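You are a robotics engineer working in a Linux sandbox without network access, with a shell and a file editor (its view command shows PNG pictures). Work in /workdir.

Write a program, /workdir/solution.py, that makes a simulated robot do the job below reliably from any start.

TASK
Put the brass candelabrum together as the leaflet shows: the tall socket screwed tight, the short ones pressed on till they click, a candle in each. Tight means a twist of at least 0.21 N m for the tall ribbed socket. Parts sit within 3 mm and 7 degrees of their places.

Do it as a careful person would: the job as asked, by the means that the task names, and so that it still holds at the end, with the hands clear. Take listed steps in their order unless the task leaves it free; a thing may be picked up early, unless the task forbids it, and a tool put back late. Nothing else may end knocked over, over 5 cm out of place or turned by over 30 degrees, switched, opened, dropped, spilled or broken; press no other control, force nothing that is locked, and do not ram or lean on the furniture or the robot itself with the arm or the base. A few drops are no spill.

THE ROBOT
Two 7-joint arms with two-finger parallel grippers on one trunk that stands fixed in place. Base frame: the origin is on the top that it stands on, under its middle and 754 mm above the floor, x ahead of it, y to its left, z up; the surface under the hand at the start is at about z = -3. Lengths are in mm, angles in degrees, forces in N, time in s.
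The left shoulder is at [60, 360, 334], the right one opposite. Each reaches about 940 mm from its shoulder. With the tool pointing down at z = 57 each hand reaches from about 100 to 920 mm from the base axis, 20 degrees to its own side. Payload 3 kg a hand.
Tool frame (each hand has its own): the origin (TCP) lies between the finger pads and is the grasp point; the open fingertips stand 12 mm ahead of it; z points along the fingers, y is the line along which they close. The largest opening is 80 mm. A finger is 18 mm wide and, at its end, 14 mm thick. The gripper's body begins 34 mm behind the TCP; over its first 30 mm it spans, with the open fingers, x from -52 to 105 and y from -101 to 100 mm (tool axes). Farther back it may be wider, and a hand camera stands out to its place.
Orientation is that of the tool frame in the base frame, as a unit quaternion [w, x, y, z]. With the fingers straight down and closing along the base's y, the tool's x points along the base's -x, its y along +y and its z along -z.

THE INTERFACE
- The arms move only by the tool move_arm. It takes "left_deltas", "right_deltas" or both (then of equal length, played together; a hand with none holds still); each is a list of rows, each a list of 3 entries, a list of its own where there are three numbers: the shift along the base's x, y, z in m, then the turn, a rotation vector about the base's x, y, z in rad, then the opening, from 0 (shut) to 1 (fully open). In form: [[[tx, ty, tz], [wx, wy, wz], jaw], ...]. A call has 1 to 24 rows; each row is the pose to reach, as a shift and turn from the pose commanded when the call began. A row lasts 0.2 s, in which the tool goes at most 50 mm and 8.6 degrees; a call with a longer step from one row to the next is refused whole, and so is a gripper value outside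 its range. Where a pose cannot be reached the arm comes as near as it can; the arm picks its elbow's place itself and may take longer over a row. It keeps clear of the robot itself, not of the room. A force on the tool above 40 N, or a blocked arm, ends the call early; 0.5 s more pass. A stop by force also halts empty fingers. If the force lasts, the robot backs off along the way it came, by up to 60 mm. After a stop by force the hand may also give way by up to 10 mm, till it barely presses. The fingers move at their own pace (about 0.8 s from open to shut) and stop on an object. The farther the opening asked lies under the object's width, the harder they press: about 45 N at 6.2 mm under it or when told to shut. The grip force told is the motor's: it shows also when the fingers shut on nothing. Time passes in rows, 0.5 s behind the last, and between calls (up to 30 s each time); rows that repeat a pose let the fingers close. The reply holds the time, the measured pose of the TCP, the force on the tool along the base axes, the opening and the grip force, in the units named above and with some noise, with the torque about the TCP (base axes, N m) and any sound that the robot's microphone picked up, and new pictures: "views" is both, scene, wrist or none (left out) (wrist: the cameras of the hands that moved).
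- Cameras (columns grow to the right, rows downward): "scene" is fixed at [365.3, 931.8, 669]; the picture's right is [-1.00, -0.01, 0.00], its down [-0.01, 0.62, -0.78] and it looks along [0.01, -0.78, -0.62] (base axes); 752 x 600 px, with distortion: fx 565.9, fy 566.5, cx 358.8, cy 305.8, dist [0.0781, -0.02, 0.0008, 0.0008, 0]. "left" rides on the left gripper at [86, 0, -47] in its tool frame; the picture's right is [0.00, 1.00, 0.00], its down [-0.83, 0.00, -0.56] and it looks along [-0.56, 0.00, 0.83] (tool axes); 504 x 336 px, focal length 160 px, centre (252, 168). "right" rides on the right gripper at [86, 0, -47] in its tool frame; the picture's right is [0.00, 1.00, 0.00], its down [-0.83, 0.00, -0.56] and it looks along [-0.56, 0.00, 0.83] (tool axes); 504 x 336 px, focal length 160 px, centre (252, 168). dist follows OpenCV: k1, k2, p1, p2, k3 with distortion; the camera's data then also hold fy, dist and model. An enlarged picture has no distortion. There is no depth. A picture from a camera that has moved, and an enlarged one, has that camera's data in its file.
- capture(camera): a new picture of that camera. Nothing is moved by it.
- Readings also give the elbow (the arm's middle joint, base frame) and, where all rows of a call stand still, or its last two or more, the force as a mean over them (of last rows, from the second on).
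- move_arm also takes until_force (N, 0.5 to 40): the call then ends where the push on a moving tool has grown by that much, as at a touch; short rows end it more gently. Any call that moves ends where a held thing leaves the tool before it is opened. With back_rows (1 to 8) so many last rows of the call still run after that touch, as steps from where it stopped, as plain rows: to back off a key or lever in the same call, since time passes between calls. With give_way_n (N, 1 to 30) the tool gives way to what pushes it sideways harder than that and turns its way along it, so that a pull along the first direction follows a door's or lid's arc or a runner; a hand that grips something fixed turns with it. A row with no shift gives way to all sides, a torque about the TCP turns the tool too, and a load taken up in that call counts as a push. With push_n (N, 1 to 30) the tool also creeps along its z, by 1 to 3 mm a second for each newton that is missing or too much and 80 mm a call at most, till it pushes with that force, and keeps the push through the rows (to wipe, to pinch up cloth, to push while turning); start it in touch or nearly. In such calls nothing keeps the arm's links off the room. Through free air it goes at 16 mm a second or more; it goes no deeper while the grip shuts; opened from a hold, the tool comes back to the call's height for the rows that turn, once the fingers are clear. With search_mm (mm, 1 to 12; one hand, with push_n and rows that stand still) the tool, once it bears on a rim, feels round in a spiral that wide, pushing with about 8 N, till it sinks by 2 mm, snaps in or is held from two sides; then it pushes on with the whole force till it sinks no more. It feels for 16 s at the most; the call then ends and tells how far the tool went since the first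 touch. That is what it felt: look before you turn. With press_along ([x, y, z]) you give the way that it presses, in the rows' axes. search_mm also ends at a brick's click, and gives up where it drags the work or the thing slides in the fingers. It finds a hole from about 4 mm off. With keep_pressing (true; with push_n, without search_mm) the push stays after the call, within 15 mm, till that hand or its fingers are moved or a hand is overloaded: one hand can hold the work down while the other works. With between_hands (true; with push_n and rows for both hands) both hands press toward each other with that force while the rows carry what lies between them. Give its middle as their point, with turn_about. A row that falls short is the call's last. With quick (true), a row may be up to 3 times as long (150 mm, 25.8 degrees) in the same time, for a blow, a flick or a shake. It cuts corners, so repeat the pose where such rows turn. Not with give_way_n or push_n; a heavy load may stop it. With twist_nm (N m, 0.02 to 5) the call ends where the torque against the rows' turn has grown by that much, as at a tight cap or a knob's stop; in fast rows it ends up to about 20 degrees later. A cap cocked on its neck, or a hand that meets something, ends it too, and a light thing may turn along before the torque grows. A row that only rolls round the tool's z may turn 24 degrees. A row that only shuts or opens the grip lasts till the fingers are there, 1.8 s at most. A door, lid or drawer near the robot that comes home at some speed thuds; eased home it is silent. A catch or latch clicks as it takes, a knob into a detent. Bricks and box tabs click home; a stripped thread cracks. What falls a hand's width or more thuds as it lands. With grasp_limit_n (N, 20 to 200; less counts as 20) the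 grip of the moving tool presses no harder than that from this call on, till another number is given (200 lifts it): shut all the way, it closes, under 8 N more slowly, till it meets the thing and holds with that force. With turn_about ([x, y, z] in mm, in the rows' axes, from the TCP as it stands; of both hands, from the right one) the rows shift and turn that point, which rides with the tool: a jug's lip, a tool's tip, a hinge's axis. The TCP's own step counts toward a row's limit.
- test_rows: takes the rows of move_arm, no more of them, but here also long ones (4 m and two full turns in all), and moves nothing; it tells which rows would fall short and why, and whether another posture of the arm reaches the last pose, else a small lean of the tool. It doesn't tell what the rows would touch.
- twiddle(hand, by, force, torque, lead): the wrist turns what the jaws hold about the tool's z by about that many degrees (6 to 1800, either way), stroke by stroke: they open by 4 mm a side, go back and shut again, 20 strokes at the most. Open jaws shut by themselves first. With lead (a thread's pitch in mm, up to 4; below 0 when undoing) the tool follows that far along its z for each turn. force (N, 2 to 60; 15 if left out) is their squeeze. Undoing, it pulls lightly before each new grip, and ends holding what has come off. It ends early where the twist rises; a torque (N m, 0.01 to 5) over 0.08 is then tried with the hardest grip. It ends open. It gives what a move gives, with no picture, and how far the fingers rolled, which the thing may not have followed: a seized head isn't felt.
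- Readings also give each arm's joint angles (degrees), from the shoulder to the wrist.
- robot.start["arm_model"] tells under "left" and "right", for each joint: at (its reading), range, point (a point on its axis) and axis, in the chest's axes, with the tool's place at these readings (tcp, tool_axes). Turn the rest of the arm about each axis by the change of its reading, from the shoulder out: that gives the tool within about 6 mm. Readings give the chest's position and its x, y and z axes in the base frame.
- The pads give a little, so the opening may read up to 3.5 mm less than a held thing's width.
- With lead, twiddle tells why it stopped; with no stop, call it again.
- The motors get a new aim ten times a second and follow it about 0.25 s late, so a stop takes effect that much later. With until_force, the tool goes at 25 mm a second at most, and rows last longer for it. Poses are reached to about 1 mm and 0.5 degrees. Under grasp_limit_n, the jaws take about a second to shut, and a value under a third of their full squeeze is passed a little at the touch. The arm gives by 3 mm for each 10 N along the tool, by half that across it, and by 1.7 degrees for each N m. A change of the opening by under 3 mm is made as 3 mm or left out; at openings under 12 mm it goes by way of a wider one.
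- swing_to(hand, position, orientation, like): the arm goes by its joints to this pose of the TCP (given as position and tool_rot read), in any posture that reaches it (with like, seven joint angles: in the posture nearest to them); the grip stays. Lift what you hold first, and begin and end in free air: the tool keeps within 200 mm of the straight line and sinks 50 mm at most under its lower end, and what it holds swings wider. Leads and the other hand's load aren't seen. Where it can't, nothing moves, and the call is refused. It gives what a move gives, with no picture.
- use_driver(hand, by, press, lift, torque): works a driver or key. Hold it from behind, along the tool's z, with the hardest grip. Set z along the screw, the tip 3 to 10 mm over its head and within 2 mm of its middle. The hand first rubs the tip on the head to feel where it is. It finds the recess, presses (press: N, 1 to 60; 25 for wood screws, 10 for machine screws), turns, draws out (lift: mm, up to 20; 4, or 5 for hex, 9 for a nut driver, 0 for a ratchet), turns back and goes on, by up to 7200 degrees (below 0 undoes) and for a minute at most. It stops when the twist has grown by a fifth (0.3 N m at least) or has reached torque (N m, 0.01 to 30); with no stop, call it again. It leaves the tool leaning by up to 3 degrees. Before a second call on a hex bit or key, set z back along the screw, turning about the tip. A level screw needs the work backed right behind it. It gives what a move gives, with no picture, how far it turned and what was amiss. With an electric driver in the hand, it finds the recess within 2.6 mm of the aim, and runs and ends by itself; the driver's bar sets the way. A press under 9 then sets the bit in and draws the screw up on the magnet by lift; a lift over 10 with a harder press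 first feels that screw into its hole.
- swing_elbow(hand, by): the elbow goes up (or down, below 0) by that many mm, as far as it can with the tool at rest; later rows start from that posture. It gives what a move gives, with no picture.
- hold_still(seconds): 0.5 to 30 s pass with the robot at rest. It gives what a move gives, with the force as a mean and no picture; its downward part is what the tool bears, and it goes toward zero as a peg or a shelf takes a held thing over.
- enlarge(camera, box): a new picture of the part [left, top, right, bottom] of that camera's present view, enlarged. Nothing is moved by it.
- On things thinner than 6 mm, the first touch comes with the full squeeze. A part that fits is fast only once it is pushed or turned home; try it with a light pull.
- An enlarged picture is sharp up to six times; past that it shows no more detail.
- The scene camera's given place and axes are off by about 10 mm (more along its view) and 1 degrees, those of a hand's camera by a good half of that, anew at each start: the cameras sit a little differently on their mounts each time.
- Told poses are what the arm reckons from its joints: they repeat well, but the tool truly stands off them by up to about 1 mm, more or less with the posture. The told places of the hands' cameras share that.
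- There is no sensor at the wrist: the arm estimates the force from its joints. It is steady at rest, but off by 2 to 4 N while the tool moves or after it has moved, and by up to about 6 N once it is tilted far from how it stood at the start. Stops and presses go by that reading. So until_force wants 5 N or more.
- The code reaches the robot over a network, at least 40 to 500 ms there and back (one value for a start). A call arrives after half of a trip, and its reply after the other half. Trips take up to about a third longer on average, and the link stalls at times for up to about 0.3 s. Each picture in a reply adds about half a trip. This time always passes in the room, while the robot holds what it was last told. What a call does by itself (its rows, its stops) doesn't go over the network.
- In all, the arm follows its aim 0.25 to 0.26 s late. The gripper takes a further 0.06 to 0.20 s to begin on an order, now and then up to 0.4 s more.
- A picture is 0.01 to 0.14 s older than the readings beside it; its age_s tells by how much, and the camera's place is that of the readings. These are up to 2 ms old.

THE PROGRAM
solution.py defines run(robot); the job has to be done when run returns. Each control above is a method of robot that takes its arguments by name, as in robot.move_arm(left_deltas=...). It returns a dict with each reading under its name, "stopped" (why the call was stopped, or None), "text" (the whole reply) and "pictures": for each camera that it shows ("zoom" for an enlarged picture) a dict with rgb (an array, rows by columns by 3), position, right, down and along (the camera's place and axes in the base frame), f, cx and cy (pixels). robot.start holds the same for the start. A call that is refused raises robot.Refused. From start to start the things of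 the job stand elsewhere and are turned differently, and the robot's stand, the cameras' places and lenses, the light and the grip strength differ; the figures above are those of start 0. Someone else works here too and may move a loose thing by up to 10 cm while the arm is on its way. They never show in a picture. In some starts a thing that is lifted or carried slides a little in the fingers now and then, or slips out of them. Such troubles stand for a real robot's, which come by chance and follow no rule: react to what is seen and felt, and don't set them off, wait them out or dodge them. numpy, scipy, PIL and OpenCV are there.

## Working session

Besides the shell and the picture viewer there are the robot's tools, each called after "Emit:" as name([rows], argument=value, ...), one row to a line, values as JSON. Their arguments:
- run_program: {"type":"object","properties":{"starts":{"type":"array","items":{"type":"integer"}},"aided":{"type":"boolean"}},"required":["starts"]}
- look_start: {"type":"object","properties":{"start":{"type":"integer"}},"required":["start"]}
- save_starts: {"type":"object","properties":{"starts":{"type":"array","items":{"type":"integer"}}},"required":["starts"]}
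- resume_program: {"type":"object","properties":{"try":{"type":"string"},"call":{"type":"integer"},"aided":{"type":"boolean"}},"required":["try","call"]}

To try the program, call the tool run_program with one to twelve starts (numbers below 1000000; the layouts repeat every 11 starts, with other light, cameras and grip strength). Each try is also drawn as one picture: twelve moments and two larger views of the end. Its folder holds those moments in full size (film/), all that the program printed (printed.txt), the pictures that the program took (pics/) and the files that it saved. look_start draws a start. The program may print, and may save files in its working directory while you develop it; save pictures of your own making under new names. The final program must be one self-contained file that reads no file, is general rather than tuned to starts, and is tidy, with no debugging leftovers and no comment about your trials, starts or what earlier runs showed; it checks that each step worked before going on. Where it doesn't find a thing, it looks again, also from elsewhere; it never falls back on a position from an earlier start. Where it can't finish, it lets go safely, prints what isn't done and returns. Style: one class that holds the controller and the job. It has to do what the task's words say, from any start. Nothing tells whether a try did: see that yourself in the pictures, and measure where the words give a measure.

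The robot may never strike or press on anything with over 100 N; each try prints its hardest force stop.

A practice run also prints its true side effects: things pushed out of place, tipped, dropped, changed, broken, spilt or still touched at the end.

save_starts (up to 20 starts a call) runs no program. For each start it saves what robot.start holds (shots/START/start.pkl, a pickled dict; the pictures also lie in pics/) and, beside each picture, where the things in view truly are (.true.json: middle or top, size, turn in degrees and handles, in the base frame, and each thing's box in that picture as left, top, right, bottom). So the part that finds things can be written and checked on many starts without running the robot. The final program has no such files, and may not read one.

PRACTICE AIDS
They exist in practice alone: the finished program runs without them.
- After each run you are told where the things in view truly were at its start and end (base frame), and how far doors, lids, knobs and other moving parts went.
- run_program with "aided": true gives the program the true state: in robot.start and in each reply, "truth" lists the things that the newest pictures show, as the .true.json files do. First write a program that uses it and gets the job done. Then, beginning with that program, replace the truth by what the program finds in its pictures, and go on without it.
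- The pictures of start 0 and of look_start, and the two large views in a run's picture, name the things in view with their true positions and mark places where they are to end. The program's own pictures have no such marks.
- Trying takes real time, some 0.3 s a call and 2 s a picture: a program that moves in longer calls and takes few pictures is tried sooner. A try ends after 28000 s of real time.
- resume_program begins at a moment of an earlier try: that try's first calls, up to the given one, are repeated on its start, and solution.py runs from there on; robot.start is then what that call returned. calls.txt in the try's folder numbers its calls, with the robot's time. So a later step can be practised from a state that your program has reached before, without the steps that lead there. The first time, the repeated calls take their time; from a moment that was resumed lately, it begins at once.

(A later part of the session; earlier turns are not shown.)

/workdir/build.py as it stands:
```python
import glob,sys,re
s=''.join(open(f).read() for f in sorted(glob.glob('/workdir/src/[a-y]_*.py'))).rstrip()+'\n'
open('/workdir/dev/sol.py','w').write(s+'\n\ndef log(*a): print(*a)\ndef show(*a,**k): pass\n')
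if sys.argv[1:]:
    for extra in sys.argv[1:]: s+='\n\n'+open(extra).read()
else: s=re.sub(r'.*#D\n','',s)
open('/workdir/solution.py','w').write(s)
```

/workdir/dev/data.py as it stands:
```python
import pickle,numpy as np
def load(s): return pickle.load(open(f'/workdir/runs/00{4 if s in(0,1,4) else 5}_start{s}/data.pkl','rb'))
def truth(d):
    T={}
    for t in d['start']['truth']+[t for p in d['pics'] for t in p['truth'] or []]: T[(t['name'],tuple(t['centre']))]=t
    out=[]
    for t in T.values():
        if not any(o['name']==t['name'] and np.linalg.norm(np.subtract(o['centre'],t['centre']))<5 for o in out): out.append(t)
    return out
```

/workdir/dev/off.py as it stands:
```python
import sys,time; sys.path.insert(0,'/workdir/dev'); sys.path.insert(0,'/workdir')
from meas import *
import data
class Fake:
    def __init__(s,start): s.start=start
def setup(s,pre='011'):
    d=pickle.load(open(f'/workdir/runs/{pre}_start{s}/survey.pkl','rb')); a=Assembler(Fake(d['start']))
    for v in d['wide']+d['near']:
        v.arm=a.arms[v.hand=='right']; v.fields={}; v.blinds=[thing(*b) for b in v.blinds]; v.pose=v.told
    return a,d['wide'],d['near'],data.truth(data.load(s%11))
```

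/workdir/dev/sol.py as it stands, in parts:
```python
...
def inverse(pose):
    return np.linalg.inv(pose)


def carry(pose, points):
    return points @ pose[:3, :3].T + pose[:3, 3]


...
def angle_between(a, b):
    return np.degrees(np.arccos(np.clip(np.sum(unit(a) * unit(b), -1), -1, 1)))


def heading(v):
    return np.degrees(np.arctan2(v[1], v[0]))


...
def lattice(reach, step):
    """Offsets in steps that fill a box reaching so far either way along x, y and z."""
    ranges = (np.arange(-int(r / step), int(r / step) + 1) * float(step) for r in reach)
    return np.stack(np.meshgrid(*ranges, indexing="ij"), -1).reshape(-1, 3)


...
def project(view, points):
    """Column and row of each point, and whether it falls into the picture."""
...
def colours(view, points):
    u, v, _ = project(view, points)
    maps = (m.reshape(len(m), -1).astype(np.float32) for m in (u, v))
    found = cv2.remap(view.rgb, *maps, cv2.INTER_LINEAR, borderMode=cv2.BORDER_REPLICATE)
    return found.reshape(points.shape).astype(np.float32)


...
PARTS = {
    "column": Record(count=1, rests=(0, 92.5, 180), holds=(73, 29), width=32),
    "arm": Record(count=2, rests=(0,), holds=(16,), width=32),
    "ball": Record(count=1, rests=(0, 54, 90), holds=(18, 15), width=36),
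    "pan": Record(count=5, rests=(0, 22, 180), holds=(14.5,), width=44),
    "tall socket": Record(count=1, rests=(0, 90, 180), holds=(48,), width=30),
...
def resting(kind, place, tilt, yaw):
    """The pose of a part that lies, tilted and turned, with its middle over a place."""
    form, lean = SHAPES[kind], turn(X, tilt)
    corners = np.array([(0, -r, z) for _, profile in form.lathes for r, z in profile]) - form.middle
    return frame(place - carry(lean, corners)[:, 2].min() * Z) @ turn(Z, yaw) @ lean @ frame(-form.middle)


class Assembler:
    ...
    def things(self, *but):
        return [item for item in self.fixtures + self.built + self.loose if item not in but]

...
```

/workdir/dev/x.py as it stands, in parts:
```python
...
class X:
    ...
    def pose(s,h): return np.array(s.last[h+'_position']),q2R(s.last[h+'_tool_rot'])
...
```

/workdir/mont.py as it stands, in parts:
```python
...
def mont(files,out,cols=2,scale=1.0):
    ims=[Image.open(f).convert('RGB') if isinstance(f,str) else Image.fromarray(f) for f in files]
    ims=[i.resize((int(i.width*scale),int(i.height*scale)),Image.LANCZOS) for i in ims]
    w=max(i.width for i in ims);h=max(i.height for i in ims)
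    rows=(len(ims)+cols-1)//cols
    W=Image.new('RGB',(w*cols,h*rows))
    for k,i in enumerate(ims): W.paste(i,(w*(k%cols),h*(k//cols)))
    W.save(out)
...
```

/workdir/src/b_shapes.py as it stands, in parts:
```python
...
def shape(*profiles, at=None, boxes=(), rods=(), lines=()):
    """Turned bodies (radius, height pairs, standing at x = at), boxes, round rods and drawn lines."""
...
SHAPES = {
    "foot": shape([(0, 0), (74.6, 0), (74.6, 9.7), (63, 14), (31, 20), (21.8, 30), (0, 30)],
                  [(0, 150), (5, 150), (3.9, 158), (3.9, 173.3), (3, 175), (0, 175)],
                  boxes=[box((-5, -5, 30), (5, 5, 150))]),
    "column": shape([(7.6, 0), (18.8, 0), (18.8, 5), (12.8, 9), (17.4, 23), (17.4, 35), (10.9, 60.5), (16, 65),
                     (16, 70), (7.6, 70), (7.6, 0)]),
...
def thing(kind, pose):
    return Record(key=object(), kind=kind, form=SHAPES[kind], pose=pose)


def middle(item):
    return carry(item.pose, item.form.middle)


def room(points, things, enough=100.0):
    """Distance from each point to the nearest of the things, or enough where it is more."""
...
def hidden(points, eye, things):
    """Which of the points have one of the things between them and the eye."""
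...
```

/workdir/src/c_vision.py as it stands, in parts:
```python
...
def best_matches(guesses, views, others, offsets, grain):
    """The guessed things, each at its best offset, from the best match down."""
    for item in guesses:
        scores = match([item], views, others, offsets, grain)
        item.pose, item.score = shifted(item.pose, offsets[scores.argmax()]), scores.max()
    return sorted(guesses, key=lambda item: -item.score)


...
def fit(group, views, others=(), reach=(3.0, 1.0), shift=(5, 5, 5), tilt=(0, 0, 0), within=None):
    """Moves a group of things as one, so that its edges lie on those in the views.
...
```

```bash
cd /workdir/dev; sed -i '1s/^/import os; os.environ["OPENBLAS_NUM_THREADS"]="1"\n/' off.py; cat >> off.py <<'E'
def furnished(s):
    a,W,T=pickle.load(open(f'/workdir/v/F{s}.pkl','rb'))
    return a,W,T
E
cat > t4.py <<'E'
from off import *
ims=[]
for s in (0,1,4,5,6,7,9,10):
    a,W,T=furnished(s)
    g=lattice((300,600,0),3).reshape(201,401,3)+(280,90,a.level+14)
    Ys=[]
    for v in W:
        c=colours(v,g); ok=project(v,g)[2]; ok[ok]=~hidden(g[ok],v.pose[:3,3],a.fixtures+[a.leaflet])
        tp=np.vstack([carry(t.pose,lattice((120,120,0),15)+10*Z) for t in a.trays]); ref=np.median(colours(v,tp[project(v,tp)[2]]),0)
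        c=c*np.array([165,125,80])/ref
        y=(c[...,1]-c[...,2])/(c[...,1]+c[...,2]+25); Ys.append(np.where(ok,y,np.nan))
        if v is W[1] or v is W[4]: print(s,ref,end=' ')
    m=np.nan_to_num(np.nanmean(Ys,0)); ims.append(cv2.applyColorMap(np.clip(m*400,0,255).astype(np.uint8)[::-1,::-1],cv2.COLORMAP_TURBO)[...,::-1]); print(a.leaflet.pose[:3,3],heading(a.leaflet.pose[:3,0]))
mont.mont(ims,'/workdir/v/a.png',3,1.5)
E
python3 t4.py 2>&1 | grep -v -i warn
```

```text
  m=np.nan_to_num(np.nanmean(Ys,0)); ims.append(cv2.applyColorMap(np.clip(m*400,0,255).astype(np.uint8)[::-1,::-1],cv2.COLORMAP_TURBO)[...,::-1]); print(a.leaflet.pose[:3,3],heading(a.leaflet.pose[:3,0]))
0 [147. 113.  70.] 0 [151. 116.  80.] [516.93 -79.45   0.69] -21.773129296851952
1 [143.5 109.   71. ] 1 [161. 127.  90.] [494.9  -36.94  -1.41] -16.1346060606641
4 [171.5 133.   89. ] 4 [135. 110.  77.] [519.66 -73.93  -7.51] 1.1698156136872002
5 [140. 106.  68.] 5 [154.5 120.   83. ] [ 480.76 -103.68   -3.98] -10.077075946285392
6 [144.  103.5  65.5] 6 [148. 113.  75.] [515.47  12.6   -7.8 ] 4.50379337090448
7 [134. 103.  68.] 7 [151. 119.  80.] [506.94   0.64  -8.07] -0.5569271849850979
9 [150. 114.  73.] 9 [157. 125.  86.] [495.     7.45   3.4 ] 0.5713799315565489
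10 [131. 101.  66.] 10 [162. 125.  89.] [427.82 -63.44  -1.37] -19.139031769575258
```

View /workdir/v/a.png

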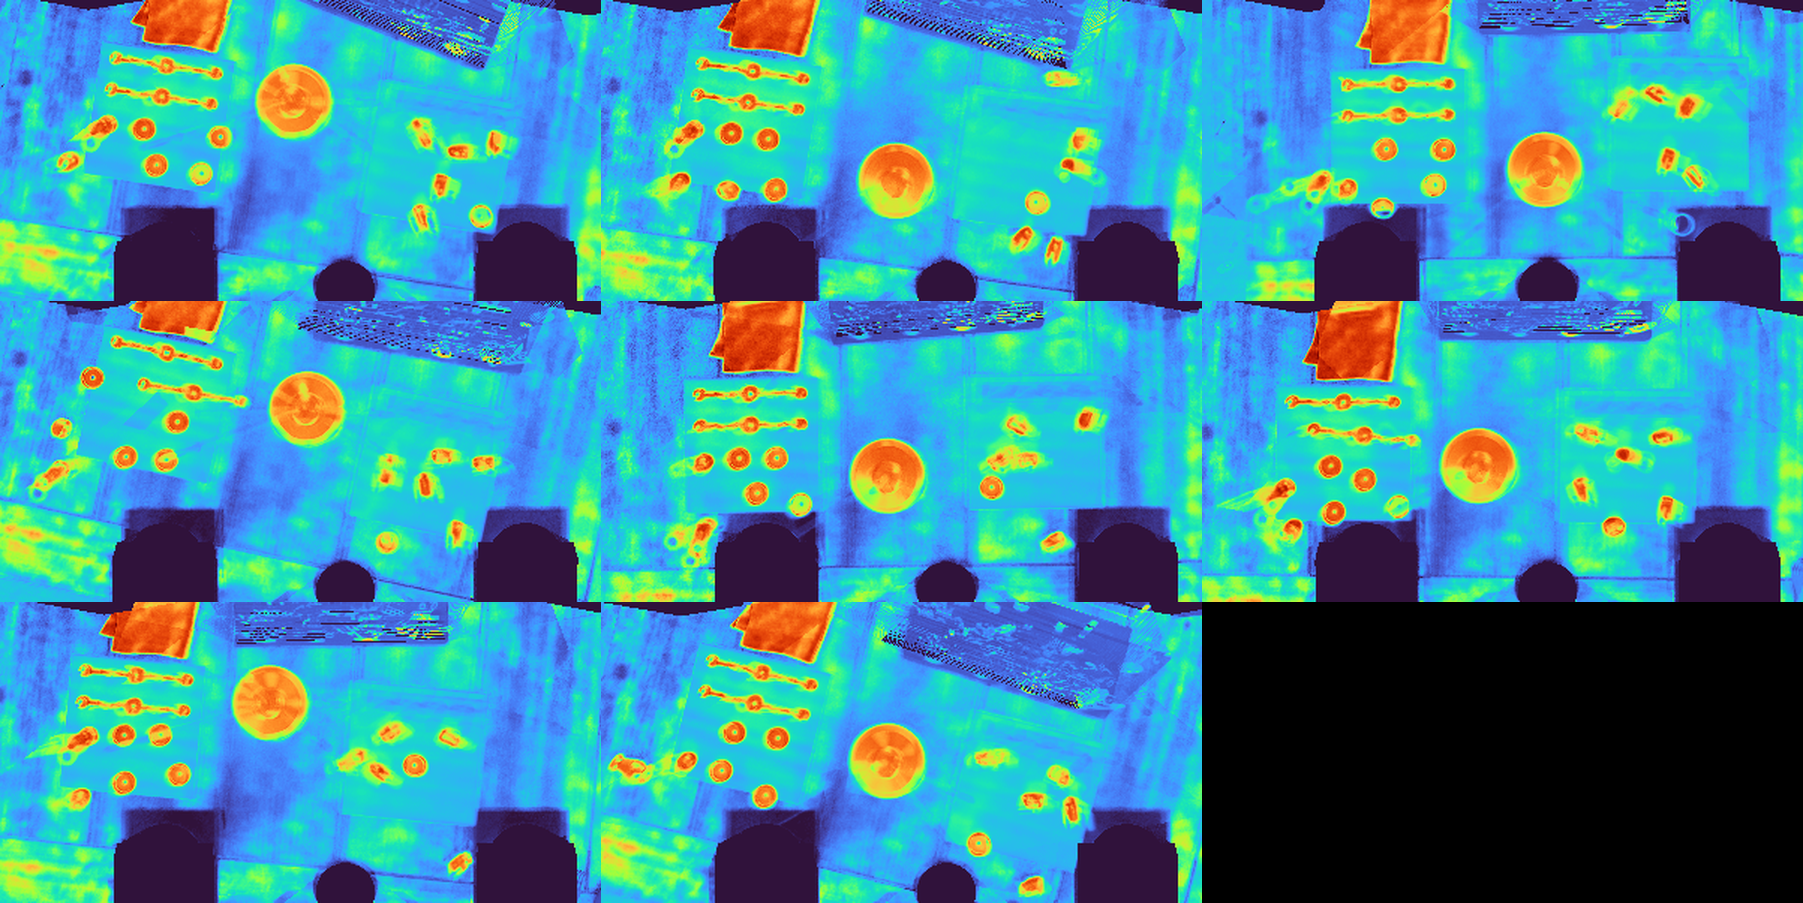

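```bash
cd /workdir && cat >> src/c_vision.py <<'E'
def blobs(views, grid, screens, white):
    """Places on a grid (3 mm cells) where the views agree on a small brass or white patch, the plainest first."""
    total, count = np.zeros((2, *grid.shape[:2]))
    for view in views:
        seen = project(view, grid)[2]
        seen[seen] = ~hidden(grid[seen], view.pose[:3, 3], screens + view.blinds)
        red, green, blue = np.moveaxis(colours(view, grid), 2, 0)
        brass = (green - blue) / (green + blue + 25) - np.maximum((red - green) / (red + green + 10) - 0.25, 0)
        total += seen * (1.5 * blue / (blue + 120) if white else brass)
        count += seen
    tint = ndimage.gaussian_filter(total / np.maximum(count, 1), 2.5)
    tint /= np.maximum(ndimage.gaussian_filter(np.minimum(count, 1), 2.5), 0.7)
    tint -= ndimage.grey_opening(tint, 21)
    peaks = np.argwhere((tint == ndimage.maximum_filter(tint, 7)) & (tint > 0.04))
    return sorted(((tint[i, j], grid[i, j]) for i, j in peaks), key=lambda peak: -peak[0])


E
cat > src/i_search.py <<'E'
    def ground(self, places):
        """The height of the table or tray under each place."""
        gaps = np.array([np.abs(carry(inverse(tray.pose), places))[..., :2].max(-1) for tray in self.trays])
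        heights = np.array([tray.pose[2, 3] for tray in self.trays])
        return heights[gaps.argmin(0)] + SHAPES["tray"].height * (gaps.min(0) < SHAPES["tray"].radius)

    def identify(self, place, views, kinds):
        """The part of these kinds that fits best what the views show near a place."""
        others = [item for item in self.things() if item.kind not in ("table", "tray", "clutter")]
        views = [view for view in views if project(view, place)[2]
                 and not hidden(place[None] + 10 * Z, view.pose[:3, 3], others + view.blinds)[0]]
        views = sorted(views, key=lambda view: np.linalg.norm(view.pose[:3, 3] - place))[:4]
        others = [item for item in others if room(place + 30 * Z, [item]) < 70]
        heights = set(np.round(self.ground(place + lattice((20, 20, 0), 20))))
        found = []
        for kind in kinds:
            grain = 3.5 if kind == "arm" else 1.8
            guesses = [thing(kind, resting(kind, np.r_[place[:2], z], tilt, yaw))
                       for tilt in PARTS[kind].rests for z in heights
                       for yaw in (range(0, 180, 6) if kind == "arm" else range(0, 360, 15 if tilt % 180 else 360))]
            found += best_matches(guesses, views[:3], (), lattice((20, 20, 0), grain + 0.2), grain)[:3]
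        for item in found:
            item.rough = item.score  #D
            item.score = fit([item], views, others, (4, 2, 1), (3, 3, 1.5), (5, 5, 8))
        return sorted(found, key=lambda item: -item.score)

E
python3 build.py; cd dev; cat > t5.py <<'E'
from off import *
for s in map(int,sys.argv[1:]):
    a,W,T=furnished(s); t=time.time(); a.fixtures+=[a.leaflet,a.rack]; a.built=[a.foot]
    for x in a.trays: x.pose[2,3]+=.8
    g=lattice((280,600,0),3).reshape(-1,401,3)+(280,90,0); g[...,2]=a.ground(g)+8
    B=blobs(W,g,a.things(),False); print(s,len(B),sum(b[0]>.15 for b in B),'%.1f'%(time.time()-t))
    for st,p in B:
        if room(p,a.things())<8 or st<.1: continue
        t=time.time(); F=a.identify(p,W,list(PARTS))
        tr=min(T,key=lambda x:np.linalg.norm((x['centre']-p)[:2])); tr=(tr['name'][-6:],tr['tilt'],(middle(F[0])-tr['centre']).round(1).tolist()) if np.linalg.norm((tr['centre']-p)[:2])<30 else ''
        seen=[]
        for f in F:
            if not any(o.kind==f.kind and angle_between(o.pose[:3,2],f.pose[:3,2])<20 for o in seen): seen.append(f)
        print(' %.2f'%st,p[:2],'%.1fs'%(time.time()-t),*['%s/%.0f %.2f %.2f|'%(f.kind[:5],angle_between(f.pose[:3,2],Z),f.rough,f.score) for f in seen[:3]],tr)
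        if F[0].score>.5: a.loose.append(F[0])
E
python3 t5.py 6 > /tmp/a & python3 t5.py 4 > /tmp/b; wait; cat /tmp/a /tmp/b
```

```text
6 62 22 1.0
 0.32 [484. 462.] 1.9s short/83 0.19 0.38| candl/84 0.24 0.37| candl/89 0.22 0.34| 
 0.31 [  97. -219.] 2.5s short/89 0.59 0.55| short/94 0.52 0.41| tall /92 0.34 0.33| 
 0.31 [ 346. -276.] 2.4s short/90 0.46 0.71| short/94 0.43 0.39| tall /90 0.24 0.37| 
 0.30 [118. 489.] 2.2s colum/0 0.69 0.70| candl/95 0.31 0.43| candl/88 0.28 0.42| ('column', 0, [-1.3, 0.3, -0.7])
 0.26 [193. 381.] 2.3s pan/1 0.74 0.61| pan/178 0.71 0.51| ball/57 0.41 0.38| ('ip pan', 0, [-0.8, 0.0, -0.5])
 0.25 [202. -90.] 2.3s pan/1 0.81 0.59| pan/178 0.76 0.52| ball/89 0.44 0.41| ('ip pan', 0, [0.7, 0.3, -0.9])
 0.25 [265. 417.] 2.4s pan/1 0.65 0.56| pan/177 0.65 0.48| ball/55 0.37 0.39| ('ip pan', 0, [-1.3, 0.0, -0.6])
 0.24 [262. 345.] 2.3s pan/2 0.75 0.59| pan/176 0.71 0.48| ball/91 0.44 0.36| ('ip pan', 0, [-0.1, -0.0, -0.4])
 0.23 [259. 477.] 2.3s ball/1 0.67 0.77| ball/92 0.49 0.42| ball/88 0.49 0.42| ('s ball', 0, [-1.1, 0.2, -0.3])
 0.22 [397. 288.] 2.6s candl/87 0.27 0.42| arm/2 0.16 0.28| short/178 0.25 0.26| 
 0.22 [337. 288.] 2.3s colum/95 0.13 0.29| candl/1 0.23 0.29| arm/1 0.19 0.28| 
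 0.22 [157. 297.] 3.8s pan/2 0.76 0.71| ball/52 0.59 0.49| ball/50 0.56 0.48| ('ip pan', 0, [-0.7, -0.2, -0.6])
 0.21 [337. 384.] 2.4s arm/0 0.45 0.63| short/179 0.30 0.40| short/6 0.27 0.35| ('ed arm', 0, [-0.9, 0.0, -1.0])
 0.20 [397. 384.] 2.0s arm/0 0.53 0.62| candl/1 0.30 0.47| short/174 0.35 0.43| ('ed arm', 0, [-0.8, -0.1, -0.9])
 0.19 [ 265. -102.] 2.3s tall /90 0.32 0.74| short/91 0.38 0.51| short/92 0.49 0.43| ('socket', 90, [0.3, 0.4, -1.1])
 0.18 [ 325. -150.] 2.4s short/90 0.62 0.67| short/93 0.53 0.43| tall /91 0.28 0.39| ('socket', 90, [0.1, 0.2, -0.1])
 0.18 [ 70. 501.] 1.4s candl/90 0.27 0.47| candl/88 0.27 0.43| ball/53 0.34 0.34| 
 0.17 [ 268. -171.] 2.3s short/90 0.52 0.66| short/95 0.45 0.41| ball/83 0.37 0.39| 
 0.14 [ 553. -180.] 0.7s candl/90 0.47 0.63| candl/91 0.47 0.53| ball/53 0.50 0.47| 
 0.13 [ 559. -120.] 1.4s tall /95 0.36 0.52| short/90 0.42 0.45| short/93 0.52 0.43| 
 0.11 [109. 534.] 1.4s candl/91 0.27 0.31| candl/91 0.26 0.30| ball/59 0.18 0.29| 
 0.11 [ 43. 510.] 1.5s candl/87 0.39 0.51| candl/90 0.34 0.41| ball/52 0.27 0.36| 
 0.10 [ 418. -135.] 3.7s candl/1 0.48 0.83| candl/91 0.50 0.58| candl/90 0.50 0.55| ('candle', 0, [-0.0, -0.4, 0.1])
4 76 18 1.0
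 0.30 [ 265. -237.] 2.4s short/90 0.70 0.78| short/90 0.53 0.49| tall /91 0.37 0.42| 
 0.29 [499. 369.] 2.4s ball/86 0.28 0.38| ball/94 0.28 0.38| short/87 0.26 0.34| 
 0.29 [ 367. -276.] 2.5s short/90 0.69 0.74| short/96 0.46 0.41| tall /91 0.34 0.39| 
 0.28 [277. 210.] 2.4s pan/1 0.81 0.58| pan/172 0.79 0.49| pan/20 0.70 0.43| ('ip pan', 0, [1.4, 0.3, 0.5])
 0.27 [ 394. -213.] 2.5s short/90 0.61 0.73| short/95 0.48 0.49| tall /90 0.28 0.47| 
 0.27 [217. 453.] 2.4s colum/0 0.70 0.72| ball/88 0.40 0.40| ball/92 0.40 0.40| ('column', 0, [1.5, -0.7, 0.5])
 0.27 [412. 294.] 2.5s arm/0 0.55 0.63| candl/90 0.35 0.43| candl/91 0.32 0.41| ('ed arm', 0, [0.4, 0.0, 0.6])
 0.26 [352. 291.] 2.3s arm/0 0.52 0.64| short/176 0.33 0.41| ball/91 0.36 0.35| ('ed arm', 0, [0.5, -0.4, 0.5])
 0.26 [277. 324.] 2.5s pan/0 0.81 0.62| pan/178 0.78 0.51| ball/57 0.48 0.42| ('ip pan', 0, [1.5, 0.1, 0.4])
 0.26 [208. 393.] 2.3s ball/1 0.74 0.79| ball/99 0.53 0.46| ball/81 0.53 0.46| ('s ball', 0, [1.1, -0.5, 0.6])
 0.26 [172. 327.] 3.8s pan/20 0.69 0.72| ball/52 0.54 0.46| ball/56 0.54 0.43| ('ip pan', 20, [0.8, 0.1, 0.4])
 0.23 [202. 225.] 2.3s pan/1 0.82 0.62| pan/174 0.75 0.51| ball/54 0.49 0.40| ('ip pan', 0, [1.2, -0.3, -0.1])
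 0.22 [ 220. -300.] 2.3s short/91 0.48 0.70| short/95 0.47 0.46| tall /91 0.37 0.45| 
 0.22 [ 364. -144.] 3.9s tall /90 0.44 0.73| short/90 0.37 0.51| ball/87 0.50 0.39| ('socket', 90, [0.9, 0.0, -0.5])
 0.14 [ 559. -210.] 1.3s short/92 0.55 0.70| colum/87 0.37 0.55| tall /92 0.43 0.54| 
 0.12 [  1. 471.] 0.7s ball/50 0.39 0.59| candl/87 0.36 0.58| candl/92 0.34 0.51| 
 0.11 [193. 522.] 2.2s short/92 0.16 0.25| candl/90 0.20 0.25| tall /88 0.12 0.22| 
 0.11 [  1. 555.] 1.4s candl/87 0.39 0.40| candl/92 0.46 0.40| ball/47 0.29 0.37| 
 0.10 [ 451. -411.] 2.8s candl/88 0.30 0.45| candl/90 0.33 0.44| short/101 0.39 0.42| 
```

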